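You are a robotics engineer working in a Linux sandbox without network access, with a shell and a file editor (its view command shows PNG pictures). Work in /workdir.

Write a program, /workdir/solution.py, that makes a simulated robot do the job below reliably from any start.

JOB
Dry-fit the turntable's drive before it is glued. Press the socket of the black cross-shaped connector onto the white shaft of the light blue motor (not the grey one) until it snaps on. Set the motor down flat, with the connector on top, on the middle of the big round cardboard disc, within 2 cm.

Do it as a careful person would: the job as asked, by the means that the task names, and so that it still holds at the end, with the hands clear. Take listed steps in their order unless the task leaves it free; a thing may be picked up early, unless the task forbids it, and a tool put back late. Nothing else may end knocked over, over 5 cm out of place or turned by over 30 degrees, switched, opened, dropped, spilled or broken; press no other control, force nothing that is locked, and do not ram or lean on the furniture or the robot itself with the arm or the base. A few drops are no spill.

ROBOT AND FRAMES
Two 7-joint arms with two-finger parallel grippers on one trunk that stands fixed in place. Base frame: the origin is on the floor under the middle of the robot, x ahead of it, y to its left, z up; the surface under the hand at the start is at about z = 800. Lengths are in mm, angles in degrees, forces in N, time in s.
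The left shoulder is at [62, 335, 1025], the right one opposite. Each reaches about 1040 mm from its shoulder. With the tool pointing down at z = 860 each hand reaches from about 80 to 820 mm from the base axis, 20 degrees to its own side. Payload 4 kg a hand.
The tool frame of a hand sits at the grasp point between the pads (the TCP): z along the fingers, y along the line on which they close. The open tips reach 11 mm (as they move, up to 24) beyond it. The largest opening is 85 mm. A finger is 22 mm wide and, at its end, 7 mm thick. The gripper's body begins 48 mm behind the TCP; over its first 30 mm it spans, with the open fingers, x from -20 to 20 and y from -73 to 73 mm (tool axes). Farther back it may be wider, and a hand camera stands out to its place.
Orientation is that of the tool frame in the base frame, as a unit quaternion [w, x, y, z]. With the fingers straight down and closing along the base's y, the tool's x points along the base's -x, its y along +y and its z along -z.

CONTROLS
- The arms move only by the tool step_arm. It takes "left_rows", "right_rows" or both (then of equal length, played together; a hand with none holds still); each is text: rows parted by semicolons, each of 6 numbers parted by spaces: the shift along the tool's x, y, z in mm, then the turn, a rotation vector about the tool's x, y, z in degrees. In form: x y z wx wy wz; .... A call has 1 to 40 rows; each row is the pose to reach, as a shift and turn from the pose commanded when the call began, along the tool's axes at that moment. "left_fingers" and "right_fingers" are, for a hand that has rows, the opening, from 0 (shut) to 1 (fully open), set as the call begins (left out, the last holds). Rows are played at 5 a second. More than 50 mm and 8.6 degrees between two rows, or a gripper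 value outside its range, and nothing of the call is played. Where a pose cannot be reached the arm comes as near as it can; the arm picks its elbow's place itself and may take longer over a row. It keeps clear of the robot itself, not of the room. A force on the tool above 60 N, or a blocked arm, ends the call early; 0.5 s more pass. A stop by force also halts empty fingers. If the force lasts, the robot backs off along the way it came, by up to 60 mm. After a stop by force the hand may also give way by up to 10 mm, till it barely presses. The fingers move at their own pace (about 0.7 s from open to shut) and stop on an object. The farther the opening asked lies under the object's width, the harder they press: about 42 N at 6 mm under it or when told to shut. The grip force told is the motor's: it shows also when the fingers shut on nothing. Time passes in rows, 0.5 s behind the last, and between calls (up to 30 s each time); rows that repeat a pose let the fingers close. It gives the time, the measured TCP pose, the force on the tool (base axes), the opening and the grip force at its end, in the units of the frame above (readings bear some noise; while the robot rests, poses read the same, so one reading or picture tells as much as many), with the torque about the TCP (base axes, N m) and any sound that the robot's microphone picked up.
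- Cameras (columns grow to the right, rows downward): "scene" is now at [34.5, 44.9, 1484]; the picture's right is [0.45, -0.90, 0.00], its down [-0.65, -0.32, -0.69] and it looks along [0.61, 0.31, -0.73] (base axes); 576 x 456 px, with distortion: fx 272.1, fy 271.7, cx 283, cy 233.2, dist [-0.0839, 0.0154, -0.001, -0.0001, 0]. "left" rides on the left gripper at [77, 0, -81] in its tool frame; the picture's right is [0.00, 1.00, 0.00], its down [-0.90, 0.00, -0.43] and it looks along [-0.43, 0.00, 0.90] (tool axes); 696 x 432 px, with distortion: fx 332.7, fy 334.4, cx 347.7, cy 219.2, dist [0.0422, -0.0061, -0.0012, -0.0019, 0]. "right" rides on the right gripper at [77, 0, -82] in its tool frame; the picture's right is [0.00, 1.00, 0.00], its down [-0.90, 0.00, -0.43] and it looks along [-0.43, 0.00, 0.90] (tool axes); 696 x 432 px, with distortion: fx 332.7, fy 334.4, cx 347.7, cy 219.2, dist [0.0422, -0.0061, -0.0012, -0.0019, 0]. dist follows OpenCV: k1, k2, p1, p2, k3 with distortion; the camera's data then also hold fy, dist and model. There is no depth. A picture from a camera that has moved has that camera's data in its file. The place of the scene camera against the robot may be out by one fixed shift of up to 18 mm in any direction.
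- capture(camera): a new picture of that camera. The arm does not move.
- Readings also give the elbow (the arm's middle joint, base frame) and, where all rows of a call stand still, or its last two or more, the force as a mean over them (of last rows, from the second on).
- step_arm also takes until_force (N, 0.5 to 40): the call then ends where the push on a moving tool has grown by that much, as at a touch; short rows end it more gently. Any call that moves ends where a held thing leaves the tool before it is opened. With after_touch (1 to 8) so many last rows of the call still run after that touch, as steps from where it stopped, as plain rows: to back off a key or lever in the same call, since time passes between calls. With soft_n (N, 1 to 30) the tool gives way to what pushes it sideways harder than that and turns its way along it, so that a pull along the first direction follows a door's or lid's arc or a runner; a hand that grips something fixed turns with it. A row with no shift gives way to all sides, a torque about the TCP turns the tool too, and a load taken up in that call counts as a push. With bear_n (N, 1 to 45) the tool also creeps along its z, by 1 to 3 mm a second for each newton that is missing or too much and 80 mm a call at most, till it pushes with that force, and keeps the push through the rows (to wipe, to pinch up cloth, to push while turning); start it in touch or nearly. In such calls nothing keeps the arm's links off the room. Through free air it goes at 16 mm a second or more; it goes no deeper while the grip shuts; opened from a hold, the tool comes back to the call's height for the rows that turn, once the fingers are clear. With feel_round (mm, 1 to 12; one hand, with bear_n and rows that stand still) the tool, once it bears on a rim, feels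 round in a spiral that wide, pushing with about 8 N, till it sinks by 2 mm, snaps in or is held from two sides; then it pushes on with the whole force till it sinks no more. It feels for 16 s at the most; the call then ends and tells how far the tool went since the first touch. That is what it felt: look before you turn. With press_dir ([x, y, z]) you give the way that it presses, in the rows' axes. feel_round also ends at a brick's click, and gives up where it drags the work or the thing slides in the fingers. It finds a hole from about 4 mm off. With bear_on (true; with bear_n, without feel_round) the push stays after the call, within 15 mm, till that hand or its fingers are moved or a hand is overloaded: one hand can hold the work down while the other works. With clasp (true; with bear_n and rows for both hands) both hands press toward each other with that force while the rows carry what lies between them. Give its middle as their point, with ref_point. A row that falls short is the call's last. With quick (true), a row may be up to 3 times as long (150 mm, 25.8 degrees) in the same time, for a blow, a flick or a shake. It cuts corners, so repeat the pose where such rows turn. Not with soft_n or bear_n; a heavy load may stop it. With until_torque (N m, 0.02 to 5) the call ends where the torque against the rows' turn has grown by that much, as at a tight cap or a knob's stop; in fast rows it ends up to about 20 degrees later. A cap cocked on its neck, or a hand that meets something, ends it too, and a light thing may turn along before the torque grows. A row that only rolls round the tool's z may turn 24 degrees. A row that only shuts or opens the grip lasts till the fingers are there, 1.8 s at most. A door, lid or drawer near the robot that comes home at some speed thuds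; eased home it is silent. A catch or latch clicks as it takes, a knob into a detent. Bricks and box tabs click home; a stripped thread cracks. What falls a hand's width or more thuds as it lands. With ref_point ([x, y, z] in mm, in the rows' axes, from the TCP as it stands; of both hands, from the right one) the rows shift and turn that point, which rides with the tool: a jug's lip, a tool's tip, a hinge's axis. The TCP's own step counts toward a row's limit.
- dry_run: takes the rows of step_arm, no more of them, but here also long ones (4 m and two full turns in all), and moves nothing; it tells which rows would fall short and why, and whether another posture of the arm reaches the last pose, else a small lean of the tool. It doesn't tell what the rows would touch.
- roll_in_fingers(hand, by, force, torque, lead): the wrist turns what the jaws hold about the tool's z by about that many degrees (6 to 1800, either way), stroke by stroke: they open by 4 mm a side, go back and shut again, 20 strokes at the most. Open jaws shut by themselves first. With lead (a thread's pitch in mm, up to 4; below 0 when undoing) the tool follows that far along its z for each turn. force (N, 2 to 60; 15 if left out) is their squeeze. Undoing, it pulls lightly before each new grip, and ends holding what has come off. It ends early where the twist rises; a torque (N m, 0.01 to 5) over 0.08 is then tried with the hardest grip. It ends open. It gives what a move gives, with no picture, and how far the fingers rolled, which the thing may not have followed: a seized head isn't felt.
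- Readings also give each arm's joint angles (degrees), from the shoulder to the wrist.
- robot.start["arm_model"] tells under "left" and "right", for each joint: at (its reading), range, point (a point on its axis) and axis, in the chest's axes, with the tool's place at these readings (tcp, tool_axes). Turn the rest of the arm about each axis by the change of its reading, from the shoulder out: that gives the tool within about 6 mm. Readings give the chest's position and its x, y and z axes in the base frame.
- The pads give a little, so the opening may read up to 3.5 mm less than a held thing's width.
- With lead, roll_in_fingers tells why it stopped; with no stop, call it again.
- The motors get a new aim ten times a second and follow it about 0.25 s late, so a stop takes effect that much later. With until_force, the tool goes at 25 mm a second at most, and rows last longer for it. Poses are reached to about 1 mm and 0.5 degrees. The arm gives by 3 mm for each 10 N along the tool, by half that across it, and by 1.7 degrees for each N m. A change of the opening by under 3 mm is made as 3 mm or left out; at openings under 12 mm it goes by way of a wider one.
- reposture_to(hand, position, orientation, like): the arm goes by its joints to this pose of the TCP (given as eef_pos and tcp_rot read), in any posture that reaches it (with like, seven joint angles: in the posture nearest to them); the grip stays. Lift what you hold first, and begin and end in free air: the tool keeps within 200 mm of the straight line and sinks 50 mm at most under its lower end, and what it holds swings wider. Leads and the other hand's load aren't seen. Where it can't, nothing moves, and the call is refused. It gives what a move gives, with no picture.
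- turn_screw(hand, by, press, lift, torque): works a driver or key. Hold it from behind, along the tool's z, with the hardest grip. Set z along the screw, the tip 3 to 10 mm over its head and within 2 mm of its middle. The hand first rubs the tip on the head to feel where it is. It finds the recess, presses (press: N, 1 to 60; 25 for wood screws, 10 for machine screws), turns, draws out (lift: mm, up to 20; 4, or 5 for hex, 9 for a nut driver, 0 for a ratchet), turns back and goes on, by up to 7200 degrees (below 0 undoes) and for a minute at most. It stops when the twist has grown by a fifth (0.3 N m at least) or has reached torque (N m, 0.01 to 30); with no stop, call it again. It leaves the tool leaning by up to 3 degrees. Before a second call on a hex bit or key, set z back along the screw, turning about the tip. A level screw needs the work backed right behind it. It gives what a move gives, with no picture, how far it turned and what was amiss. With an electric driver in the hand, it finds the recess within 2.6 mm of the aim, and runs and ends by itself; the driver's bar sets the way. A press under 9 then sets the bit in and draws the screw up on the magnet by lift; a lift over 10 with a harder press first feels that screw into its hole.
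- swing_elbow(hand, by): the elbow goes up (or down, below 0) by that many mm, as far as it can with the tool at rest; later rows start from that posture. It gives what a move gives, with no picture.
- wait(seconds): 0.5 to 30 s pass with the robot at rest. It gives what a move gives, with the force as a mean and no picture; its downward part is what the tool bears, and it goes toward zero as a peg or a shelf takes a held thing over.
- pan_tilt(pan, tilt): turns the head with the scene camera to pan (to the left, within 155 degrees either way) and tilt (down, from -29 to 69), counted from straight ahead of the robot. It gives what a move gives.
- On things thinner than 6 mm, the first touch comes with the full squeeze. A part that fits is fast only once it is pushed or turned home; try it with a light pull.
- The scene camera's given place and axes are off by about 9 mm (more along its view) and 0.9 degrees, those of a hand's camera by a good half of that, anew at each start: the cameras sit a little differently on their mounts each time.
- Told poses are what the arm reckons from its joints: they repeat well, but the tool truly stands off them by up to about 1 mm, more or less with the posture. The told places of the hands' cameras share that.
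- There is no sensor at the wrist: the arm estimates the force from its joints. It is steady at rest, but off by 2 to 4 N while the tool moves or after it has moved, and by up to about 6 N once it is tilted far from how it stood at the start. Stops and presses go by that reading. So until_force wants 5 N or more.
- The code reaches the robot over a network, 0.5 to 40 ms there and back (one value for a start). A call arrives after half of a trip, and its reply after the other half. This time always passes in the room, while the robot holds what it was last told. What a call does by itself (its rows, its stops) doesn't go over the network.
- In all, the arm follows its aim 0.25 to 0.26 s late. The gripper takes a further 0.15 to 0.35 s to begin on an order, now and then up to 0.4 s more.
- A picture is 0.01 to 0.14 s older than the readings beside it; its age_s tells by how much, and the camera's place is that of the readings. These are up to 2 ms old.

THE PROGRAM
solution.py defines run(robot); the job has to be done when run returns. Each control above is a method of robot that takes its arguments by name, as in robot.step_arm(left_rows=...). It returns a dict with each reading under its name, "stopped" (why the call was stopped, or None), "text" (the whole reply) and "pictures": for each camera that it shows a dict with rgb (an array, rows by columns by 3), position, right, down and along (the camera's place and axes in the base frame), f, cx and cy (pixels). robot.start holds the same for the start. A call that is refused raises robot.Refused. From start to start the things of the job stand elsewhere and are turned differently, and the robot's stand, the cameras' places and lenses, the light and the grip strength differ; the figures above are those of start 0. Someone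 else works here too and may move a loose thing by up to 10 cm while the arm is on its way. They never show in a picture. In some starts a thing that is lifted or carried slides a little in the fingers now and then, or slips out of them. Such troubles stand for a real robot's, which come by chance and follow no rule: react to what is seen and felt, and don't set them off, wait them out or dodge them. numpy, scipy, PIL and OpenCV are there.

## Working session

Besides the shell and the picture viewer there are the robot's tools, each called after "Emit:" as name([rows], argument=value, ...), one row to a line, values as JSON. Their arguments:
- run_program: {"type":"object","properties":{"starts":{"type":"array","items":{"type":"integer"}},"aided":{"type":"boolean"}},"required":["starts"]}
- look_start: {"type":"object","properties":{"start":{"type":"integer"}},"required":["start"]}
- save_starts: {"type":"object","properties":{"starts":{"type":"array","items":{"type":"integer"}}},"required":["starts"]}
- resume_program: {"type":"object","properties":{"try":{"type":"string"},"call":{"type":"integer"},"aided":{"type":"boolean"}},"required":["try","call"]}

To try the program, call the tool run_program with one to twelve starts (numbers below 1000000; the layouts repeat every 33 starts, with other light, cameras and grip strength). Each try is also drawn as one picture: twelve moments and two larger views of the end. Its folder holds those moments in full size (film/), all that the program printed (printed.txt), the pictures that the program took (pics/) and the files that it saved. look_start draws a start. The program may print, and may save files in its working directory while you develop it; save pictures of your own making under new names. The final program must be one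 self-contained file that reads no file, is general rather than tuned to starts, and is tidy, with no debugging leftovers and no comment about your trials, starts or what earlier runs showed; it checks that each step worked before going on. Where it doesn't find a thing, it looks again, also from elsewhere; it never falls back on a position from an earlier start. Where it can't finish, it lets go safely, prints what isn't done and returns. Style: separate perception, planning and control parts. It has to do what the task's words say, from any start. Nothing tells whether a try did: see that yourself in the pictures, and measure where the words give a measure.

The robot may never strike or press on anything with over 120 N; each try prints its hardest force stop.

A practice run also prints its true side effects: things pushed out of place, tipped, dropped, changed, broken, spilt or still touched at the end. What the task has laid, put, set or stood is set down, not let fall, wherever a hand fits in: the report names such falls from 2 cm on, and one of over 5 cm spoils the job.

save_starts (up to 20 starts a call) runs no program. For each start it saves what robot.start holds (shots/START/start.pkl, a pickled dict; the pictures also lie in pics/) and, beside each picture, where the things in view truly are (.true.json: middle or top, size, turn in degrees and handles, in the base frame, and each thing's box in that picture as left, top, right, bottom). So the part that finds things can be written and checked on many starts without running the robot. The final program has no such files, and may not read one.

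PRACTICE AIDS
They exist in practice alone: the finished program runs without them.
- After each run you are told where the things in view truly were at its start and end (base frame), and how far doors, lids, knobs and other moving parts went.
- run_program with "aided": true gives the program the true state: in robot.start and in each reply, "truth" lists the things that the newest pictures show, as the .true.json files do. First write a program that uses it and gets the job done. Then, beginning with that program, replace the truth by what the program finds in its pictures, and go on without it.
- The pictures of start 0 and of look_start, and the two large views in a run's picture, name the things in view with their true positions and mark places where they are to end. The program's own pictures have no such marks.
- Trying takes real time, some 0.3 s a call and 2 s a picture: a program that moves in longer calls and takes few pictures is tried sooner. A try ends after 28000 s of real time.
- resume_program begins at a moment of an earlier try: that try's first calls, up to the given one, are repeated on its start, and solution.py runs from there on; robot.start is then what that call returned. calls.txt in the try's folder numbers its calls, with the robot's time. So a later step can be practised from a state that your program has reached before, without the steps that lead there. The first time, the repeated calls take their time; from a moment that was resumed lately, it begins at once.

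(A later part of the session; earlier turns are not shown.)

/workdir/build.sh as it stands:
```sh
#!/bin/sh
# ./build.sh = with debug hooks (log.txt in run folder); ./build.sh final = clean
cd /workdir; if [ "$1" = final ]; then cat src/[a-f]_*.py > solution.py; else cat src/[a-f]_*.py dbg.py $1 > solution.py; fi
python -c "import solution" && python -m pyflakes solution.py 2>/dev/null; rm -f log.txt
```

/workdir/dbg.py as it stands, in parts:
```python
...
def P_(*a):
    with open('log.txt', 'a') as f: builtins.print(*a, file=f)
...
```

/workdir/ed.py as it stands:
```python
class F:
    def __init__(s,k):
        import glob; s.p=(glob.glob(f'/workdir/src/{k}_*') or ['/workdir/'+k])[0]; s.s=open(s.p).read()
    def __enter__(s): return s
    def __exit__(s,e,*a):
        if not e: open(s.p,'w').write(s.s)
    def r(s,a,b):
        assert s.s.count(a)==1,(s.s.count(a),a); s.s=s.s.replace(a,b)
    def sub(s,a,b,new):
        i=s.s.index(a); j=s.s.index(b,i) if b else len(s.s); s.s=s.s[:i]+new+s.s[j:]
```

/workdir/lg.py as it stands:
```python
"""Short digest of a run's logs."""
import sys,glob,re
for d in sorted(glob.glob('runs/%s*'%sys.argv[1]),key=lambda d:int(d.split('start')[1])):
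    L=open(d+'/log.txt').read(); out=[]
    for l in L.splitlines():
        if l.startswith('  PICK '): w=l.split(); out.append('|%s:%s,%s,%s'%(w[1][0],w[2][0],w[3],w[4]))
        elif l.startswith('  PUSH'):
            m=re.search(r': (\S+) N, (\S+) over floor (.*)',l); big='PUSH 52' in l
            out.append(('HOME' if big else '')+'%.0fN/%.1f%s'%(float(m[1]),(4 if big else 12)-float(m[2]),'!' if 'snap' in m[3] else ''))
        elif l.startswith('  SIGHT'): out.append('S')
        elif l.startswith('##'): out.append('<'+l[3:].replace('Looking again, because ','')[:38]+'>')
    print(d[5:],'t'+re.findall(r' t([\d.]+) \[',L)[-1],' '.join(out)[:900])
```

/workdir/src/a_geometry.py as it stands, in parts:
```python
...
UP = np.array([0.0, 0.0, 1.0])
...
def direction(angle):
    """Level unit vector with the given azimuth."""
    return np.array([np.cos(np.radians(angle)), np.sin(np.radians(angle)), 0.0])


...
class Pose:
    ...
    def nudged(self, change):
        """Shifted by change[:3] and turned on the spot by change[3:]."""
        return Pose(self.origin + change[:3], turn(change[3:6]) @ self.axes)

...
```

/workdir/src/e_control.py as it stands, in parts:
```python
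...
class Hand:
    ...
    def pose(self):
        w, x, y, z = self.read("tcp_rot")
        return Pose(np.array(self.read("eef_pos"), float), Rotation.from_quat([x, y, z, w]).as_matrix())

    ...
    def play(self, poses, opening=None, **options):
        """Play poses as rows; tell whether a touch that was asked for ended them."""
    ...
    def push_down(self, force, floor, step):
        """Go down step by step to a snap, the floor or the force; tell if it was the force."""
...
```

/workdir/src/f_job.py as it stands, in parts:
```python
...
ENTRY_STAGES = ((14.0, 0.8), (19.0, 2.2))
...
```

Emit:
run_program(starts=[24,25,26,27,28,29,30,31,32,19])

```text
start 24: the program crashed; ended at 52 s after 31 calls; force stops 0; side effects: connector is still touched; picture: runs/017_start24/film.png
truly, at the start (base frame, mm): blue motor shaft middle [547.0, 41.0, 830.0], turned to 0.0 degrees (shut 0.0, open 360.0); blue turntable motor middle [525.0, 43.0, 812.0], turned 175.0 degrees; cardboard disc middle top [800.0, 0.0, 804.0], turned -90.0 degrees; black cross connector middle [546.0, -98.0, 807.0], turned -90.0 degrees; super glue tube middle [699.0, -298.0, 805.0], turned 118.0 degrees; super glue tube cap middle [726.0, -284.0, 806.0], turned 118.0 degrees; pencil middle [725.0, -425.0, 804.0], turned -76.0 degrees; big cardboard offcut middle [695.0, 319.0, 802.0], turned -88.0 degrees; middle black plastic scrap middle [835.0, -288.0, 801.0], turned -115.0 degrees; small cardboard offcut middle [691.0, -559.0, 802.0], turned 1.0 degrees
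truly, at the end (base frame, mm): blue motor shaft middle [547.0, 41.0, 830.0], turned to 0.0 degrees (shut 0.0, open 360.0); blue turntable motor middle [525.0, 43.0, 812.0], turned 175.0 degrees; cardboard disc middle top [800.0, 0.0, 804.0], turned -90.0 degrees; black cross connector middle [493.0, 70.0, 851.0], turned 175.0 degrees; cardboard disc middle [799.0, 0.0, 804.0], turned -90.0 degrees; big cardboard offcut middle [695.0, 319.0, 802.0], turned -88.0 degrees; motor lead connector middle [715.0, 616.0, 805.0], turned -32.0 degrees; super glue tube middle [699.0, -298.0, 805.0], turned 118.0 degrees
truly, parts that move: blue motor shaft turns from 0 (shut) to 360 (open) degrees: 0 at the start, 0 to 0 on the way, 0 at the end
Traceback (most recent call last):
  File "solution.py", line 1258, in run
    job.advance()
    ~~~~~~~~~~~^^
  File "solution.py", line 1283, in g
    r = f(*a, **k)
  File "solution.py", line 1107, in advance
    self.start_connector(cross, motor, plan)
    ~~~~~~~~~~~~~~~~~~~~^^^^^^^^^^^^^^^^^^^^
  File "solution.py", line 1186, in start_connector
    motor, held = self.sight_shaft(hand, motor, held)
                  ~~~~~~~~~~~~~~~~^^^^^^^^^^^^^^^^^^^
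  File "solution.py", line 1283, in g
    r = f(*a, **k)
  File "solution.py", line 1203, in sight_shaft
    return resting_pose(sighting), hand.pose.inverse() @ level_cross(view, cross.pose)
                                                         ~~~~~~~~~~~^^^^^^^^^^^^^^^^^^
  File "solution.py", line 485, in level_cross
    return fit_held(view, CROSS, guess, LEVEL_IN_FINGERS).pose
           ~~~~~~~~^^^^^^^^^^^^^^^^^^^^^^^^^^^^^^^^^^^^^^
  File "solution.py", line 1284, in g
    if after: after(r, *a, **k)
              ~~~~~^^^^^^^^^^^^
TypeError: <lambda>() takes 4 positional arguments but 5 were given

start 25: the program crashed; ended at 55 s after 31 calls; force stops 0; side effects: connector is still touched; picture: runs/017_start25/film.png
truly, at the start (base frame, mm): blue motor shaft middle [416.0, 121.0, 830.0], turned to 0.0 degrees (shut 0.0, open 360.0); blue turntable motor middle [438.0, 124.0, 812.0], turned 8.0 degrees; cardboard disc middle top [750.0, -50.0, 804.0], turned -90.0 degrees; black cross connector middle [496.0, -148.0, 807.0], turned -90.0 degrees; big cardboard offcut middle [645.0, 269.0, 802.0], turned -88.0 degrees; super glue tube middle [649.0, -348.0, 805.0], turned 118.0 degrees; super glue tube cap middle [676.0, -334.0, 806.0], turned 118.0 degrees
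truly, at the end (base frame, mm): blue motor shaft middle [416.0, 121.0, 830.0], turned to 0.0 degrees (shut 0.0, open 360.0); blue turntable motor middle [438.0, 124.0, 812.0], turned 8.0 degrees; cardboard disc middle top [750.0, -50.0, 804.0], turned -90.0 degrees; black cross connector middle [412.0, 89.0, 850.0], turned 8.0 degrees; big cardboard offcut middle [645.0, 269.0, 802.0], turned -88.0 degrees; cardboard disc middle [749.0, -50.0, 804.0], turned -90.0 degrees; motor lead connector middle [665.0, 566.0, 805.0], turned -32.0 degrees; motor lead middle [628.0, 722.0, 811.0]; left turn button middle [762.0, 491.0, 835.0], turned to 0.0 degrees (shut 0.0, open 90.0); right turn button middle [762.0, 409.0, 835.0], turned to -0.0 degrees (shut 0.0, open 90.0)
truly, parts that move: blue motor shaft turns from 0 (shut) to 360 (open) degrees: 0 at the start, 0 to 0 on the way, 0 at the end; right turn button turns from 0 (shut) to 90 (open) degrees: -0 at the start, -0 to -0 on the way, -0 at the end; glue stick in the gun slides from 0 (shut) to 72 (open) mm: 0 at the start, 0 to 0 on the way, 0 at the end; left turn button turns from 0 (shut) to 90 (open) degrees: 0 at the start, 0 to 0 on the way, 0 at the end
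Traceback (most recent call last):
  File "solution.py", line 1258, in run
    job.advance()
    ~~~~~~~~~~~^^
  File "solution.py", line 1283, in g
    r = f(*a, **k)
  File "solution.py", line 1107, in advance
    self.start_connector(cross, motor, plan)
    ~~~~~~~~~~~~~~~~~~~~^^^^^^^^^^^^^^^^^^^^
  File "solution.py", line 1186, in start_connector
    motor, held = self.sight_shaft(hand, motor, held)
                  ~~~~~~~~~~~~~~~~^^^^^^^^^^^^^^^^^^^
  File "solution.py", line 1283, in g
    r = f(*a, **k)
  File "solution.py", line 1203, in sight_shaft
    return resting_pose(sighting), hand.pose.inverse() @ level_cross(view, cross.pose)
                                                         ~~~~~~~~~~~^^^^^^^^^^^^^^^^^^
  File "solution.py", line 485, in level_cross
    return fit_held(view, CROSS, guess, LEVEL_IN_FINGERS).pose
           ~~~~~~~~^^^^^^^^^^^^^^^^^^^^^^^^^^^^^^^^^^^^^^
  File "solution.py", line 1284, in g
    if after: after(r, *a, **k)
              ~~~~~^^^^^^^^^^^^
TypeError: <lambda>() takes 4 positional arguments but 5 were given

start 26: the program crashed; ended at 58 s after 32 calls; force stops 0; side effects: connector is still touched; picture: runs/017_start26/film.png
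truly, at the start (base frame, mm): blue motor shaft middle [470.0, 340.0, 830.0], turned to 0.0 degrees (shut 0.0, open 360.0); blue turntable motor middle [452.0, 352.0, 812.0], turned 147.0 degrees; cardboard disc middle top [800.0, 50.0, 804.0], turned -90.0 degrees; big cardboard offcut middle [695.0, 369.0, 802.0], turned -88.0 degrees; black cross connector middle [546.0, -48.0, 807.0], turned -90.0 degrees; right turn button middle [812.0, 509.0, 835.0], turned to -0.0 degrees (shut 0.0, open 90.0); motor lead connector middle [715.0, 666.0, 805.0], turned -32.0 degrees; left turn button middle [812.0, 591.0, 835.0], turned to 0.0 degrees (shut 0.0, open 90.0); plywood display base middle [830.0, 550.0, 816.0], turned 180.0 degrees
truly, at the end (base frame, mm): blue motor shaft middle [470.0, 340.0, 830.0], turned to 0.0 degrees (shut 0.0, open 360.0); blue turntable motor middle [452.0, 352.0, 812.0], turned 147.0 degrees; cardboard disc middle top [800.0, 50.0, 804.0], turned -90.0 degrees; black cross connector middle [444.0, 391.0, 850.0], turned 148.0 degrees; big cardboard offcut middle [695.0, 369.0, 802.0], turned -88.0 degrees; small cardboard offcut middle [691.0, -509.0, 802.0], turned 1.0 degrees; right turn button middle [812.0, 509.0, 835.0], turned to -0.0 degrees (shut 0.0, open 90.0); left turn button middle [812.0, 591.0, 835.0], turned to 0.0 degrees (shut 0.0, open 90.0); plywood display base middle [830.0, 550.0, 816.0], turned 180.0 degrees; pencil middle [725.0, -375.0, 804.0], turned -76.0 degrees; glue stick in the gun middle [801.0, -613.0, 913.0], slid to 0.0 (shut 0.0, open 72.0); glue gun cord middle [699.0, -720.0, 810.0]
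truly, parts that move: blue motor shaft turns from 0 (shut) to 360 (open) degrees: 0 at the start, 0 to 0 on the way, 0 at the end; right turn button turns from 0 (shut) to 90 (open) degrees: -0 at the start, -0 to -0 on the way, -0 at the end; left turn button turns from 0 (shut) to 90 (open) degrees: 0 at the start, 0 to 0 on the way, 0 at the end; glue stick in the gun slides from 0 (shut) to 72 (open) mm: 0 at the start, 0 to 0 on the way, 0 at the end
Traceback (most recent call last):
  File "solution.py", line 1258, in run
    job.advance()
    ~~~~~~~~~~~^^
  File "solution.py", line 1283, in g
    r = f(*a, **k)
  File "solution.py", line 1107, in advance
    self.start_connector(cross, motor, plan)
    ~~~~~~~~~~~~~~~~~~~~^^^^^^^^^^^^^^^^^^^^
  File "solution.py", line 1186, in start_connector
    motor, held = self.sight_shaft(hand, motor, held)
                  ~~~~~~~~~~~~~~~~^^^^^^^^^^^^^^^^^^^
  File "solution.py", line 1283, in g
    r = f(*a, **k)
  File "solution.py", line 1203, in sight_shaft
    return resting_pose(sighting), hand.pose.inverse() @ level_cross(view, cross.pose)
                                                         ~~~~~~~~~~~^^^^^^^^^^^^^^^^^^
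  File "solution.py", line 485, in level_cross
    return fit_held(view, CROSS, guess, LEVEL_IN_FINGERS).pose
           ~~~~~~~~^^^^^^^^^^^^^^^^^^^^^^^^^^^^^^^^^^^^^^
  File "solution.py", line 1284, in g
    if after: after(r, *a, **k)
              ~~~~~^^^^^^^^^^^^
TypeError: <lambda>() takes 4 positional arguments but 5 were given

start 27: the program crashed; ended at 61 s after 32 calls; force stops 0; side effects: connector is still touched; picture: runs/017_start27/film.png
truly, at the start (base frame, mm): blue motor shaft middle [568.0, 216.0, 830.0], turned to 0.0 degrees (shut 0.0, open 360.0); blue turntable motor middle [548.0, 225.0, 812.0], turned 154.0 degrees; cardboard disc middle top [850.0, 50.0, 804.0], turned -90.0 degrees; big cardboard offcut middle [745.0, 369.0, 802.0], turned -88.0 degrees; black cross connector middle [596.0, -48.0, 807.0], turned -90.0 degrees; right turn button middle [862.0, 509.0, 835.0], turned to -0.0 degrees (shut 0.0, open 90.0)
truly, at the end (base frame, mm): blue motor shaft middle [568.0, 216.0, 830.0], turned to 0.0 degrees (shut 0.0, open 360.0); blue turntable motor middle [548.0, 225.0, 812.0], turned 154.0 degrees; cardboard disc middle top [850.0, 50.0, 804.0], turned -90.0 degrees; black cross connector middle [538.0, 263.0, 850.0], turned 154.0 degrees; big cardboard offcut middle [745.0, 369.0, 802.0], turned -88.0 degrees; cardboard disc middle [849.0, 51.0, 804.0], turned -90.0 degrees; small cardboard offcut middle [742.0, -509.0, 802.0], turned 1.0 degrees
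truly, parts that move: blue motor shaft turns from 0 (shut) to 360 (open) degrees: 0 at the start, 0 to 0 on the way, 0 at the end; right turn button turns from 0 (shut) to 90 (open) degrees: -0 at the start, -0 to -0 on the way, -0 at the end
Traceback (most recent call last):
  File "solution.py", line 1258, in run
    job.advance()
    ~~~~~~~~~~~^^
  File "solution.py", line 1283, in g
    r = f(*a, **k)
  File "solution.py", line 1107, in advance
    self.start_connector(cross, motor, plan)
    ~~~~~~~~~~~~~~~~~~~~^^^^^^^^^^^^^^^^^^^^
  File "solution.py", line 1186, in start_connector
    motor, held = self.sight_shaft(hand, motor, held)
                  ~~~~~~~~~~~~~~~~^^^^^^^^^^^^^^^^^^^
  File "solution.py", line 1283, in g
    r = f(*a, **k)
  File "solution.py", line 1203, in sight_shaft
    return resting_pose(sighting), hand.pose.inverse() @ level_cross(view, cross.pose)
                                                         ~~~~~~~~~~~^^^^^^^^^^^^^^^^^^
  File "solution.py", line 485, in level_cross
    return fit_held(view, CROSS, guess, LEVEL_IN_FINGERS).pose
           ~~~~~~~~^^^^^^^^^^^^^^^^^^^^^^^^^^^^^^^^^^^^^^
  File "solution.py", line 1284, in g
    if after: after(r, *a, **k)
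              ~~~~~^^^^^^^^^^^^
TypeError: <lambda>() takes 4 positional arguments but 5 were given

start 28: the program crashed; ended at 53 s after 31 calls; force stops 0; side effects: connector is still touched; picture: runs/017_start28/film.png
truly, at the start (base frame, mm): blue motor shaft middle [488.0, -5.0, 830.0], turned to 0.0 degrees (shut 0.0, open 360.0); blue turntable motor middle [466.0, -8.0, 812.0], turned -173.0 degrees; cardboard disc middle top [800.0, 0.0, 804.0], turned -90.0 degrees; black cross connector middle [546.0, -98.0, 807.0], turned -90.0 degrees; big cardboard offcut middle [695.0, 319.0, 802.0], turned -88.0 degrees; super glue tube middle [699.0, -298.0, 805.0], turned 118.0 degrees; super glue tube cap middle [726.0, -284.0, 806.0], turned 118.0 degrees
truly, at the end (base frame, mm): blue motor shaft middle [488.0, -5.0, 830.0], turned to 0.0 degrees (shut 0.0, open 360.0); blue turntable motor middle [466.0, -8.0, 812.0], turned -173.0 degrees; black cross connector middle [436.0, 18.0, 851.0], turned -172.0 degrees; cardboard disc middle [799.0, 1.0, 804.0], turned -90.0 degrees; big cardboard offcut middle [695.0, 319.0, 802.0], turned -88.0 degrees; super glue tube middle [699.0, -298.0, 805.0], turned 118.0 degrees; motor lead connector middle [715.0, 616.0, 805.0], turned -32.0 degrees
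truly, parts that move: blue motor shaft turns from 0 (shut) to 360 (open) degrees: 0 at the start, 0 to 0 on the way, 0 at the end
Traceback (most recent call last):
  File "solution.py", line 1258, in run
    job.advance()
    ~~~~~~~~~~~^^
  File "solution.py", line 1283, in g
    r = f(*a, **k)
  File "solution.py", line 1107, in advance
    self.start_connector(cross, motor, plan)
    ~~~~~~~~~~~~~~~~~~~~^^^^^^^^^^^^^^^^^^^^
  File "solution.py", line 1186, in start_connector
    motor, held = self.sight_shaft(hand, motor, held)
                  ~~~~~~~~~~~~~~~~^^^^^^^^^^^^^^^^^^^
  File "solution.py", line 1283, in g
    r = f(*a, **k)
  File "solution.py", line 1203, in sight_shaft
    return resting_pose(sighting), hand.pose.inverse() @ level_cross(view, cross.pose)
                                                         ~~~~~~~~~~~^^^^^^^^^^^^^^^^^^
  File "solution.py", line 485, in level_cross
    return fit_held(view, CROSS, guess, LEVEL_IN_FINGERS).pose
           ~~~~~~~~^^^^^^^^^^^^^^^^^^^^^^^^^^^^^^^^^^^^^^
  File "solution.py", line 1284, in g
    if after: after(r, *a, **k)
              ~~~~~^^^^^^^^^^^^
TypeError: <lambda>() takes 4 positional arguments but 5 were given

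start 29: the program crashed; ended at 56 s after 31 calls; force stops 0; side effects: connector is still touched; picture: runs/017_start29/film.png
truly, at the start (base frame, mm): blue motor shaft middle [479.0, 88.0, 830.0], turned to 0.0 degrees (shut 0.0, open 360.0); blue turntable motor middle [491.0, 106.0, 812.0], turned 56.0 degrees; cardboard disc middle top [750.0, 50.0, 804.0], turned -90.0 degrees; black cross connector middle [496.0, -48.0, 807.0], turned -90.0 degrees; super glue tube middle [649.0, -248.0, 805.0], turned 118.0 degrees; super glue tube cap middle [676.0, -234.0, 806.0], turned 118.0 degrees; big cardboard offcut middle [645.0, 369.0, 802.0], turned -88.0 degrees; pencil middle [675.0, -375.0, 804.0], turned -76.0 degrees; middle black plastic scrap middle [785.0, -238.0, 801.0], turned -115.0 degrees; cardboard disc middle [749.0, 50.0, 804.0], turned -90.0 degrees; long black plastic scrap middle [855.0, -242.0, 801.0], turned -28.0 degrees; small cardboard offcut middle [641.0, -509.0, 802.0], turned 1.0 degrees; black test lead middle [864.0, -293.0, 803.0]; black test probe middle [866.0, -312.0, 806.0], turned 177.0 degrees
truly, at the end (base frame, mm): blue motor shaft middle [479.0, 88.0, 830.0], turned to 0.0 degrees (shut 0.0, open 360.0); blue turntable motor middle [491.0, 106.0, 812.0], turned 56.0 degrees; black cross connector middle [504.0, 61.0, 851.0], turned 55.0 degrees; cardboard disc middle [749.0, 50.0, 804.0], turned -90.0 degrees; big cardboard offcut middle [645.0, 369.0, 802.0], turned -88.0 degrees; super glue tube middle [649.0, -248.0, 805.0], turned 118.0 degrees; motor lead connector middle [665.0, 666.0, 805.0], turned -32.0 degrees
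truly, parts that move: blue motor shaft turns from 0 (shut) to 360 (open) degrees: 0 at the start, 0 to 0 on the way, 0 at the end; glue stick in the gun slides from 0 (shut) to 72 (open) mm: 0 at the start, 0 to 0 on the way, 0 at the end
Traceback (most recent call last):
  File "solution.py", line 1258, in run
    job.advance()
    ~~~~~~~~~~~^^
  File "solution.py", line 1283, in g
    r = f(*a, **k)
  File "solution.py", line 1107, in advance
    self.start_connector(cross, motor, plan)
    ~~~~~~~~~~~~~~~~~~~~^^^^^^^^^^^^^^^^^^^^
  File "solution.py", line 1186, in start_connector
    motor, held = self.sight_shaft(hand, motor, held)
                  ~~~~~~~~~~~~~~~~^^^^^^^^^^^^^^^^^^^
  File "solution.py", line 1283, in g
    r = f(*a, **k)
  File "solution.py", line 1203, in sight_shaft
    return resting_pose(sighting), hand.pose.inverse() @ level_cross(view, cross.pose)
                                                         ~~~~~~~~~~~^^^^^^^^^^^^^^^^^^
  File "solution.py", line 485, in level_cross
    return fit_held(view, CROSS, guess, LEVEL_IN_FINGERS).pose
           ~~~~~~~~^^^^^^^^^^^^^^^^^^^^^^^^^^^^^^^^^^^^^^
  File "solution.py", line 1284, in g
    if after: after(r, *a, **k)
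              ~~~~~^^^^^^^^^^^^
TypeError: <lambda>() takes 4 positional arguments but 5 were given

start 30: the program crashed; ended at 58 s after 32 calls; force stops 0; side effects: connector is still touched; picture: runs/017_start30/film.png
truly, at the start (base frame, mm): blue motor shaft middle [492.0, 296.0, 830.0], turned to 0.0 degrees (shut 0.0, open 360.0); blue turntable motor middle [470.0, 296.0, 812.0], turned -178.0 degrees; cardboard disc middle top [750.0, 0.0, 804.0], turned -90.0 degrees; black cross connector middle [496.0, -98.0, 807.0], turned -90.0 degrees; big cardboard offcut middle [645.0, 319.0, 802.0], turned -88.0 degrees; super glue tube middle [649.0, -298.0, 805.0], turned 118.0 degrees; cardboard disc middle [749.0, 0.0, 804.0], turned -90.0 degrees; right turn button middle [762.0, 459.0, 835.0], turned to -0.0 degrees (shut 0.0, open 90.0); middle black plastic scrap middle [785.0, -288.0, 801.0], turned -115.0 degrees; pencil middle [675.0, -425.0, 804.0], turned -76.0 degrees; motor lead connector middle [665.0, 616.0, 805.0], turned -32.0 degrees; plywood display base middle [780.0, 500.0, 816.0], turned 180.0 degrees; long black plastic scrap middle [855.0, -292.0, 801.0], turned -28.0 degrees
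truly, at the end (base frame, mm): blue motor shaft middle [492.0, 296.0, 830.0], turned to 0.0 degrees (shut 0.0, open 360.0); blue turntable motor middle [470.0, 296.0, 812.0], turned -178.0 degrees; cardboard disc middle top [750.0, 0.0, 804.0], turned -90.0 degrees; black cross connector middle [439.0, 324.0, 851.0], turned -178.0 degrees; big cardboard offcut middle [645.0, 319.0, 802.0], turned -88.0 degrees; small cardboard offcut middle [641.0, -559.0, 802.0], turned 1.0 degrees; pencil middle [675.0, -425.0, 804.0], turned -76.0 degrees; motor lead connector middle [665.0, 616.0, 805.0], turned -32.0 degrees; plywood display base middle [780.0, 500.0, 816.0], turned 180.0 degrees; super glue tube middle [649.0, -298.0, 805.0], turned 118.0 degrees; glue stick in the gun middle [751.0, -663.0, 913.0], slid to 0.0 (shut 0.0, open 72.0); glue gun cord middle [649.0, -770.0, 810.0]
truly, parts that move: blue motor shaft turns from 0 (shut) to 360 (open) degrees: 0 at the start, 0 to 0 on the way, 0 at the end; right turn button turns from 0 (shut) to 90 (open) degrees: -0 at the start, -0 to -0 on the way, -0 at the end; glue stick in the gun slides from 0 (shut) to 72 (open) mm: 0 at the start, 0 to 0 on the way, 0 at the end
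Traceback (most recent call last):
  File "solution.py", line 1258, in run
    job.advance()
    ~~~~~~~~~~~^^
  File "solution.py", line 1283, in g
    r = f(*a, **k)
  File "solution.py", line 1107, in advance
    self.start_connector(cross, motor, plan)
    ~~~~~~~~~~~~~~~~~~~~^^^^^^^^^^^^^^^^^^^^
  File "solution.py", line 1186, in start_connector
    motor, held = self.sight_shaft(hand, motor, held)
                  ~~~~~~~~~~~~~~~~^^^^^^^^^^^^^^^^^^^
  File "solution.py", line 1283, in g
    r = f(*a, **k)
  File "solution.py", line 1203, in sight_shaft
    return resting_pose(sighting), hand.pose.inverse() @ level_cross(view, cross.pose)
                                                         ~~~~~~~~~~~^^^^^^^^^^^^^^^^^^
  File "solution.py", line 485, in level_cross
    return fit_held(view, CROSS, guess, LEVEL_IN_FINGERS).pose
           ~~~~~~~~^^^^^^^^^^^^^^^^^^^^^^^^^^^^^^^^^^^^^^
  File "solution.py", line 1284, in g
    if after: after(r, *a, **k)
              ~~~~~^^^^^^^^^^^^
TypeError: <lambda>() takes 4 positional arguments but 5 were given

start 31: the program crashed; ended at 52 s after 31 calls; force stops 0; side effects: connector is still touched; picture: runs/017_start31/film.png
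truly, at the start (base frame, mm): blue motor shaft middle [485.0, 191.0, 830.0], turned to 0.0 degrees (shut 0.0, open 360.0); blue turntable motor middle [482.0, 169.0, 812.0], turned -100.0 degrees; cardboard disc middle top [800.0, -100.0, 804.0], turned -90.0 degrees; black cross connector middle [546.0, -198.0, 807.0], turned -90.0 degrees; big cardboard offcut middle [695.0, 219.0, 802.0], turned -88.0 degrees; super glue tube middle [699.0, -398.0, 805.0], turned 118.0 degrees; cardboard disc middle [799.0, -100.0, 804.0], turned -90.0 degrees; right turn button middle [812.0, 359.0, 835.0], turned to -0.0 degrees (shut 0.0, open 90.0); motor lead connector middle [715.0, 516.0, 805.0], turned -32.0 degrees; plywood display base middle [830.0, 400.0, 816.0], turned 180.0 degrees
truly, at the end (base frame, mm): blue motor shaft middle [485.0, 191.0, 830.0], turned to 0.0 degrees (shut 0.0, open 360.0); blue turntable motor middle [482.0, 169.0, 812.0], turned -100.0 degrees; cardboard disc middle top [800.0, -100.0, 804.0], turned -90.0 degrees; black cross connector middle [450.0, 148.0, 851.0], turned -99.0 degrees; big cardboard offcut middle [695.0, 219.0, 802.0], turned -88.0 degrees; motor lead connector middle [715.0, 516.0, 805.0], turned -32.0 degrees; motor lead middle [678.0, 672.0, 811.0]; cardboard disc middle [799.0, -100.0, 804.0], turned -90.0 degrees
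truly, parts that move: blue motor shaft turns from 0 (shut) to 360 (open) degrees: 0 at the start, 0 to 0 on the way, 0 at the end; right turn button turns from 0 (shut) to 90 (open) degrees: -0 at the start, -0 to -0 on the way, -0 at the end
Traceback (most recent call last):
  File "solution.py", line 1258, in run
    job.advance()
    ~~~~~~~~~~~^^
  File "solution.py", line 1283, in g
    r = f(*a, **k)
  File "solution.py", line 1107, in advance
    self.start_connector(cross, motor, plan)
    ~~~~~~~~~~~~~~~~~~~~^^^^^^^^^^^^^^^^^^^^
  File "solution.py", line 1186, in start_connector
    motor, held = self.sight_shaft(hand, motor, held)
                  ~~~~~~~~~~~~~~~~^^^^^^^^^^^^^^^^^^^
  File "solution.py", line 1283, in g
    r = f(*a, **k)
  File "solution.py", line 1203, in sight_shaft
    return resting_pose(sighting), hand.pose.inverse() @ level_cross(view, cross.pose)
                                                         ~~~~~~~~~~~^^^^^^^^^^^^^^^^^^
  File "solution.py", line 485, in level_cross
    return fit_held(view, CROSS, guess, LEVEL_IN_FINGERS).pose
           ~~~~~~~~^^^^^^^^^^^^^^^^^^^^^^^^^^^^^^^^^^^^^^
  File "solution.py", line 1284, in g
    if after: after(r, *a, **k)
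              ~~~~~^^^^^^^^^^^^
TypeError: <lambda>() takes 4 positional arguments but 5 were given

start 32: the program crashed; ended at 104 s after 65 calls; force stops 0; side effects: connector is still touched; picture: runs/017_start32/film.png
truly, at the start (base frame, mm): blue motor shaft middle [398.0, 36.0, 830.0], turned to 0.0 degrees (shut 0.0, open 360.0); blue turntable motor middle [396.0, 57.0, 812.0], turned 96.0 degrees; cardboard disc middle top [800.0, 0.0, 804.0], turned -90.0 degrees; black cross connector middle [546.0, -98.0, 807.0], turned -90.0 degrees; big cardboard offcut middle [695.0, 319.0, 802.0], turned -88.0 degrees; super glue tube middle [699.0, -298.0, 805.0], turned 118.0 degrees; super glue tube cap middle [726.0, -284.0, 806.0], turned 118.0 degrees; pencil middle [725.0, -425.0, 804.0], turned -76.0 degrees; middle black plastic scrap middle [835.0, -288.0, 801.0], turned -115.0 degrees; small cardboard offcut middle [691.0, -559.0, 802.0], turned 1.0 degrees
truly, at the end (base frame, mm): blue motor shaft middle [487.0, 189.0, 830.0], turned to -0.0 degrees (shut 0.0, open 360.0); blue turntable motor middle [473.0, 172.0, 812.0], turned -129.0 degrees; cardboard disc middle top [800.0, 0.0, 804.0], turned -90.0 degrees; black cross connector middle [470.0, 213.0, 851.0], turned -129.0 degrees; big cardboard offcut middle [695.0, 319.0, 802.0], turned -88.0 degrees; small cardboard offcut middle [691.0, -559.0, 802.0], turned 1.0 degrees; cardboard disc middle [799.0, 0.0, 804.0], turned -90.0 degrees; pencil middle [725.0, -425.0, 804.0], turned -76.0 degrees; super glue tube middle [699.0, -298.0, 805.0], turned 118.0 degrees
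truly, parts that move: blue motor shaft turns from 0 (shut) to 360 (open) degrees: 0 at the start, 0 to 0 on the way, -0 at the end; dial turns from 0 (shut) to 355 (open) degrees: 0 at the start, 0 to 0 on the way, 0 at the end
Traceback (most recent call last):
  File "solution.py", line 1258, in run
    job.advance()
    ~~~~~~~~~~~^^
  File "solution.py", line 1283, in g
    r = f(*a, **k)
  File "solution.py", line 1107, in advance
    self.start_connector(cross, motor, plan)
    ~~~~~~~~~~~~~~~~~~~~^^^^^^^^^^^^^^^^^^^^
  File "solution.py", line 1186, in start_connector
    motor, held = self.sight_shaft(hand, motor, held)
                  ~~~~~~~~~~~~~~~~^^^^^^^^^^^^^^^^^^^
  File "solution.py", line 1283, in g
    r = f(*a, **k)
  File "solution.py", line 1203, in sight_shaft
    return resting_pose(sighting), hand.pose.inverse() @ level_cross(view, cross.pose)
                                                         ~~~~~~~~~~~^^^^^^^^^^^^^^^^^^
  File "solution.py", line 485, in level_cross
    return fit_held(view, CROSS, guess, LEVEL_IN_FINGERS).pose
           ~~~~~~~~^^^^^^^^^^^^^^^^^^^^^^^^^^^^^^^^^^^^^^
  File "solution.py", line 1284, in g
    if after: after(r, *a, **k)
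              ~~~~~^^^^^^^^^^^^
TypeError: <lambda>() takes 4 positional arguments but 5 were given

start 19: the program crashed; ended at 52 s after 31 calls; force stops 0; side effects: connector is still touched; picture: runs/017_start19/film.png
truly, at the start (base frame, mm): blue motor shaft middle [446.0, 99.0, 830.0], turned to 0.0 degrees (shut 0.0, open 360.0); blue turntable motor middle [429.0, 85.0, 812.0], turned -140.0 degrees; cardboard disc middle top [800.0, 0.0, 804.0], turned -90.0 degrees; big cardboard offcut middle [695.0, 319.0, 802.0], turned -88.0 degrees; black cross connector middle [546.0, -98.0, 807.0], turned -90.0 degrees; cardboard disc middle [799.0, 1.0, 804.0], turned -90.0 degrees; super glue tube middle [699.0, -298.0, 805.0], turned 118.0 degrees; super glue tube cap middle [726.0, -284.0, 806.0], turned 118.0 degrees
truly, at the end (base frame, mm): blue motor shaft middle [446.0, 99.0, 830.0], turned to 0.0 degrees (shut 0.0, open 360.0); blue turntable motor middle [429.0, 85.0, 812.0], turned -140.0 degrees; black cross connector middle [397.0, 83.0, 851.0], turned -139.0 degrees; big cardboard offcut middle [695.0, 319.0, 802.0], turned -88.0 degrees; motor lead connector middle [715.0, 616.0, 805.0], turned -32.0 degrees; cardboard disc middle [799.0, 1.0, 804.0], turned -90.0 degrees
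truly, parts that move: blue motor shaft turns from 0 (shut) to 360 (open) degrees: 0 at the start, 0 to 0 on the way, 0 at the end
Traceback (most recent call last):
  File "solution.py", line 1258, in run
    job.advance()
    ~~~~~~~~~~~^^
  File "solution.py", line 1283, in g
    r = f(*a, **k)
  File "solution.py", line 1107, in advance
    self.start_connector(cross, motor, plan)
    ~~~~~~~~~~~~~~~~~~~~^^^^^^^^^^^^^^^^^^^^
  File "solution.py", line 1186, in start_connector
    motor, held = self.sight_shaft(hand, motor, held)
                  ~~~~~~~~~~~~~~~~^^^^^^^^^^^^^^^^^^^
  File "solution.py", line 1283, in g
    r = f(*a, **k)
  File "solution.py", line 1203, in sight_shaft
    return resting_pose(sighting), hand.pose.inverse() @ level_cross(view, cross.pose)
                                                         ~~~~~~~~~~~^^^^^^^^^^^^^^^^^^
  File "solution.py", line 485, in level_cross
    return fit_held(view, CROSS, guess, LEVEL_IN_FINGERS).pose
           ~~~~~~~~^^^^^^^^^^^^^^^^^^^^^^^^^^^^^^^^^^^^^^
  File "solution.py", line 1284, in g
    if after: after(r, *a, **k)
              ~~~~~^^^^^^^^^^^^
TypeError: <lambda>() takes 4 positional arguments but 5 were given
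```

```bash
cd /workdir && python - <<'EOF'
from ed import F
with F('dbg.py') as f:
    f.r("lambda s, v, sh, e: P_('  HELD'","lambda s, v, sh, e, *a: P_('  HELD'")
    f.r("        if after: after(r, *a, **k)\n","        try:\n            if after: after(r, *a, **k)\n        except Exception as e: P_('HOOK ERROR', name, e)\n")
EOF
./build.sh
```

```text
(no output)
```

Emit:
run_program(starts=[19])

```text
start 19: the program ran to its end; ended at 357 s after 349 calls; force stops 0; side effects: none; picture: runs/018_start19/film.png
truly, at the start (base frame, mm): blue motor shaft middle [446.0, 99.0, 830.0], turned to 0.0 degrees (shut 0.0, open 360.0); blue turntable motor middle [429.0, 85.0, 812.0], turned -140.0 degrees; cardboard disc middle top [800.0, 0.0, 804.0], turned -90.0 degrees; big cardboard offcut middle [695.0, 319.0, 802.0], turned -88.0 degrees; black cross connector middle [546.0, -98.0, 807.0], turned -90.0 degrees; cardboard disc middle [799.0, 1.0, 804.0], turned -90.0 degrees; super glue tube middle [699.0, -298.0, 805.0], turned 118.0 degrees; super glue tube cap middle [726.0, -284.0, 806.0], turned 118.0 degrees
truly, at the end (base frame, mm): blue motor shaft middle [812.0, 8.0, 834.0], turned to -0.0 degrees (shut 0.0, open 360.0); blue turntable motor middle [792.0, -1.0, 816.0], turned -155.0 degrees; cardboard disc middle top [800.0, 0.0, 804.0], turned -90.0 degrees; small cardboard offcut middle [692.0, -559.0, 802.0], turned 1.0 degrees; big cardboard offcut middle [695.0, 319.0, 802.0], turned -88.0 degrees; pencil middle [725.0, -425.0, 804.0], turned -76.0 degrees; motor lead connector middle [715.0, 616.0, 805.0], turned -32.0 degrees; super glue tube middle [699.0, -298.0, 805.0], turned 118.0 degrees
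truly, parts that move: blue motor shaft turns from 0 (shut) to 360 (open) degrees: 0 at the start, 0 to 0 on the way, -0 at the end; dial turns from 0 (shut) to 355 (open) degrees: 0 at the start, 0 to 0 on the way, 0 at the end
Looking again, because the socket did not go onto the shaft.
Done: the connector is snapped on and the motor stands on the disc's middle.
```

```bash
cd /workdir && OMP_NUM_THREADS=1 python t11.py 018 | cut -c13-; grep -c HOOK runs/018_start19/log.txt; grep "MOUNT" runs/018_start19/log.txt;  grep -v "^     fit" runs/018_start19/log.txt | grep -m1 -A16 SIGHT | cut -c1-120
```

```text
 0 r h 137 q0.84 off -0.34 -0.02 z -0.1 depth  0.3      | held  -0.2   0.2  25.8 rot  0.1  0.1 -0.3
 1 r h 137 q0.88 off -0.46 -0.29 z  0.6 depth -0.6      | held  -0.2   0.2  25.9 rot  0.0  0.0 -0.4
 2 r h 137 q0.87 off -0.12 -0.75 z -0.2 depth  0.3      | held  -0.3   0.2  25.8 rot  0.0 -0.0 -0.4
 3 r h 137 q0.87 off  0.18 -0.58 z -0.1 depth  0.3      | held  -0.2   0.2  25.9 rot -0.0 -0.0 -0.4
 4 r h 137 q0.87 off -0.95 -0.52 z  0.5 depth -0.5      | held  -0.3   0.2  25.8 rot  0.0  0.1 -0.3
 5 r h 137 q0.85 off -0.15 -0.06 z -0.3 depth  0.5      | held  -0.3   0.1  25.9 rot  0.0  0.1 -0.3
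 6 r h 137 q0.88 off -0.45 -0.93 z  0.4 depth -0.4      | held  -0.3   0.2  25.9 rot  0.1 -0.1 -0.3
 7 r h 137 q0.90 off  0.25 -0.27 z -0.3 depth  0.5      | held  -0.1   0.2  25.7 rot  0.0 -0.1 -0.4
 8 r h 137 q0.88 off  0.34 -1.31 z  0.6 depth -0.6      | held  -0.2   0.2  25.8 rot  0.0 -0.1 -0.4
 9 r h 137 q0.87 off -0.68  0.34 z  0.7 depth -0.7      | held  -0.2   0.2  25.8 rot  0.1 -0.0 -0.4
 10 r h 137 q0.90 off -0.39 -0.74 z  0.3 depth -0.3      | held  -0.1   0.3  30.6 rot -0.2  0.0 -0.4
 11 r h 137 q0.88 off  0.11 -0.27 z  0.2 depth -0.1      | held  -0.1   0.3  30.7 rot -0.1  0.1 -0.4
 12 r h 137 q0.88 off  0.01 -0.77 z  0.6 depth -0.6      | held  -0.0   0.3  30.5 rot -0.1  0.1 -0.3
 13 r h 137 q0.87 off  0.51 -0.32 z  0.3 depth  0.1      | held  -0.1   0.3  30.6 rot -0.0  0.0 -0.3
 14 r h 137 q0.90 off -0.71 -0.25 z  0.6 depth -0.6      | held  -0.2   0.2  30.7 rot -0.0 -0.1 -0.3
 15 r h 137 q0.92 off  0.08  0.08 z  0.5 depth -0.1      | held  -0.1   0.2  30.5 rot  0.4 -0.2 -0.2
 16 r h 137 q0.88 off -0.81 -0.86 z  0.5 depth -0.5      | held  -0.2   0.2  30.6 rot -0.0 -0.1 -0.3
 17 r h 137 q0.88 off  0.55 -0.13 z -0.0 depth  3.5 HIT  | held  -0.1   0.3  30.5 rot -0.0 -0.1 -0.3
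0
  MOUNT [-0.06, -0.53, 17.07, 0.07, 0.18, 0.02] [545.8 -99.9 800.2] yaw -90.1 tilt 0.1 0.32
  SIGHT [435.8  90.6 800. ] yaw -140.3 tilt 0.0 moved [-6.1  4.5  0. ] held [ 0.  -0.2 26. ] change [-0.2 -0.1  0. ] yaw
    32 R t54.1 [445.9  99.3 867.8] h-4 l0.3 F [-1.4, 0.3, 0.5] op 29.1 j7 -53.7   
    33 R t55.0 [446.6  99.5 864.6] h-4 l0.3 F [0.9, -1.8, 0.9] op 29.1 j7 -53.6   
    34 R t55.7 [446.7  99.5 862.1] h-4 l0.3 F [2.6, -0.9, 1.4] op 29.1 j7 -53.6   
    35 R t56.4 [446.8  99.6 862. ] h-4 l0.3 F [2.5, -1.0, 2.8] op 29.1 j7 -53.6   
    36 R t57.1 [446.8  99.6 861.9] h-4 l0.3 F [2.0, -1.6, 4.9] op 29.1 j7 -53.6   
    37 R t57.8 [446.8  99.6 861.9] h-4 l0.2 F [1.3, -2.5, 8.2] op 29.1 j7 -53.7   
    38 R t58.5 [446.8  99.6 861.9] h-4 l0.2 F [0.9, -3.0, 9.8] op 29.1 j7 -53.7   
    39 R t59.2 [446.8  99.6 861.9] h-4 l0.2 F [0.1, -3.7, 12.9] op 29.1 j7 -53.7   
    40 R t59.9 [446.6  99.5 861.7] h-4 l0.2 F [-0.2, -4.5, 13.2] op 29.1 j7 -53.7   
    41 R t60.6 [446.6  99.5 861.7] h-4 l0.1 F [-0.4, -4.6, 15.1] op 29.1 j7 -53.6   
  PUSH 15: 15.1 N, 11.7 over floor []
    42 R t62.0 [446.1  99.1 870.2] h-4 l0.3 F [1.5, 0.7, -0.1] op 29.1 j7 -53.6   
    43 R t63.5 [389.4  87.6 870. ] h-3 l0.1 F [4.1, 1.4, 0.9] op 29.1 j7 -57.1   
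  pic 44 right
  HELD connector [-0.3 -0.1  0.5] yaw -0.5 tilt 1.5 q0.87 s0.37
  FIND motor [435.8  90.6 800. ] -> ('[435.5  90.3 800. ] yaw -140.5 tilt 0.0', 'q0.84 s1.00', None, 'blue 0.27')
```

```bash
cd /workdir && cat > e1.py <<'EOF'
from ed import F
with F('e') as f:
    f.r('''    def ease_off(self):''','''    def wiggle(self, radius=2.5, twist=3.0):
        """Circle and twist a little without giving up the push."""
        self.play([self.aim.nudged(np.r_[radius * direction(phase), twist * direction(phase / 2)[1] * UP])
                   for phase in range(0, 721, 45)] + [self.aim])

    def ease_off(self):''')
with F('f') as f:
    f.r("ENTRY_STAGES = ((14.0, 0.8), (19.0, 2.2))\n","FEELING_FORCE = 11.0\nENTRY_STAGES = ((14.0, 1.5), (19.0, 2.2))\n")
    f.r('''        for force, least_depth in ENTRY_STAGES:
''','''        if hand.push_down(rest + FEELING_FORCE, top - 2.5, 1.5):
            hand.wiggle()
        for force, least_depth in ENTRY_STAGES:
''')
with F('dbg.py') as f:
    f.r("P_('  PUSH %.0f: %.1f N, %.1f over floor' % (f, h.upward_force, h.pose.origin[2] - floor), h.body.sounds))","P_('  PUSH %.0f: %.1f N, %.1f over floor' % (f, h.upward_force, h.pose.origin[2] - (floor if f > 40 else _top[0] - 12)), h.body.sounds))")
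    f.s+="_top = [0]\n_wrap(Job, 'try_socket', before=lambda j, h, m: _top.__setitem__(0, m.origin[2]))\n_wrap(Hand, 'wiggle', lambda r, h: P_('  WIGGLE %.1f %.1f' % (h.upward_force, _top[0] - h.pose.origin[2])))\n"
with F('lg.py') as f:
    f.r("        elif l.startswith('  SIGHT')","        elif l.startswith('  WIGGLE'): out.append('~'+l.split()[2])\n        elif l.startswith('  SIGHT')")
with F('t10.py') as f:
    f.r(r"PUSH 1\d:",r"PUSH [12]?\d:"); f.r("push[0][1]","push[-1][1]")
EOF
python e1.py; ./build.sh
```

```text
(no output)
```

Emit:
run_program(starts=[19])

```text
start 19: the program ran to its end; ended at 145 s after 116 calls; force stops 0; side effects: none; picture: runs/019_start19/film.png
truly, at the start (base frame, mm): blue motor shaft middle [446.0, 99.0, 830.0], turned to 0.0 degrees (shut 0.0, open 360.0); blue turntable motor middle [429.0, 85.0, 812.0], turned -140.0 degrees; cardboard disc middle top [800.0, 0.0, 804.0], turned -90.0 degrees; big cardboard offcut middle [695.0, 319.0, 802.0], turned -88.0 degrees; black cross connector middle [546.0, -98.0, 807.0], turned -90.0 degrees; cardboard disc middle [799.0, 1.0, 804.0], turned -90.0 degrees; super glue tube middle [699.0, -298.0, 805.0], turned 118.0 degrees; super glue tube cap middle [726.0, -284.0, 806.0], turned 118.0 degrees
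truly, at the end (base frame, mm): blue motor shaft middle [810.0, 8.0, 834.0], turned to 0.0 degrees (shut 0.0, open 360.0); blue turntable motor middle [790.0, -2.0, 816.0], turned -155.0 degrees; cardboard disc middle top [800.0, 0.0, 804.0], turned -90.0 degrees; small cardboard offcut middle [692.0, -559.0, 802.0], turned 1.0 degrees; big cardboard offcut middle [695.0, 319.0, 802.0], turned -88.0 degrees; pencil middle [725.0, -425.0, 804.0], turned -76.0 degrees; motor lead connector middle [715.0, 616.0, 805.0], turned -32.0 degrees; super glue tube middle [699.0, -298.0, 805.0], turned 118.0 degrees
truly, parts that move: blue motor shaft turns from 0 (shut) to 360 (open) degrees: 0 at the start, 0 to 0 on the way, 0 at the end; dial turns from 0 (shut) to 355 (open) degrees: 0 at the start, 0 to 0 on the way, 0 at the end
Done: the connector is snapped on and the motor stands on the disc's middle.
```

```bash
cd /workdir && python lg.py 019; grep "SIGHT\|HELD" runs/019_start19/log.txt | head -12 | cut -c1-150
```

```text
019_start19 t144.6 |c:r,h137,l0 S 13N/0.5 ~3.5 17N/4.1 20N/4.5 HOME28N/-0.6! |m:r,h-180,l25 <Done: the connector is snapped on and >
  HELD connector [-1.  -0.4  0.2] yaw -0.8 tilt 2.8 q0.82 s0.36
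  HELD connector [ 0.1 -0.2 -0.2] yaw 0.9 tilt 0.0 q0.78 s0.37
  SIGHT [436.1  90.  800. ] yaw -140.3 tilt 0.0 moved [-5.8  3.8  0. ] held [ 0.3  0.2 25.9] change [-0.6  0.  -0.1] yaw 0.1 tilt 0.4
  HELD connector [ 0.2  0.1 -0.3] yaw 0.7 tilt 1.9 q0.81 s0.37
  HELD connector [-0.3  0.1  1.2] yaw -0.3 tilt 1.2 q0.84 s0.89
  HELD connector [-0.1  0.1  0.1] yaw 0.0 tilt 0.0 q0.84 s0.89
  HELD connector [0.1 0.  0.1] yaw 0.0 tilt 0.0 q0.86 s0.89
  HELD connector [0.5 0.  0.2] yaw -0.1 tilt 0.1 q0.86 s0.89
  HELD connector [0.1 0.  0.1] yaw 0.1 tilt 0.2 q0.86 s0.89
  HELD connector [ 0.3  0.1 -0.4] yaw 0.1 tilt 1.2 q0.88 s0.89
  HELD connector [ 0.5  0.  -0.5] yaw 0.0 tilt 1.7 q0.87 s0.89
  HELD connector [ 0.4 -0.1 -0.6] yaw 0.1 tilt 1.5 q0.86 s0.89
```

```bash
cd /workdir; rm -rf src_019; cp -r src src_019; ls runs | tail -3
```

```text
017_start32
018_start19
019_start19
```

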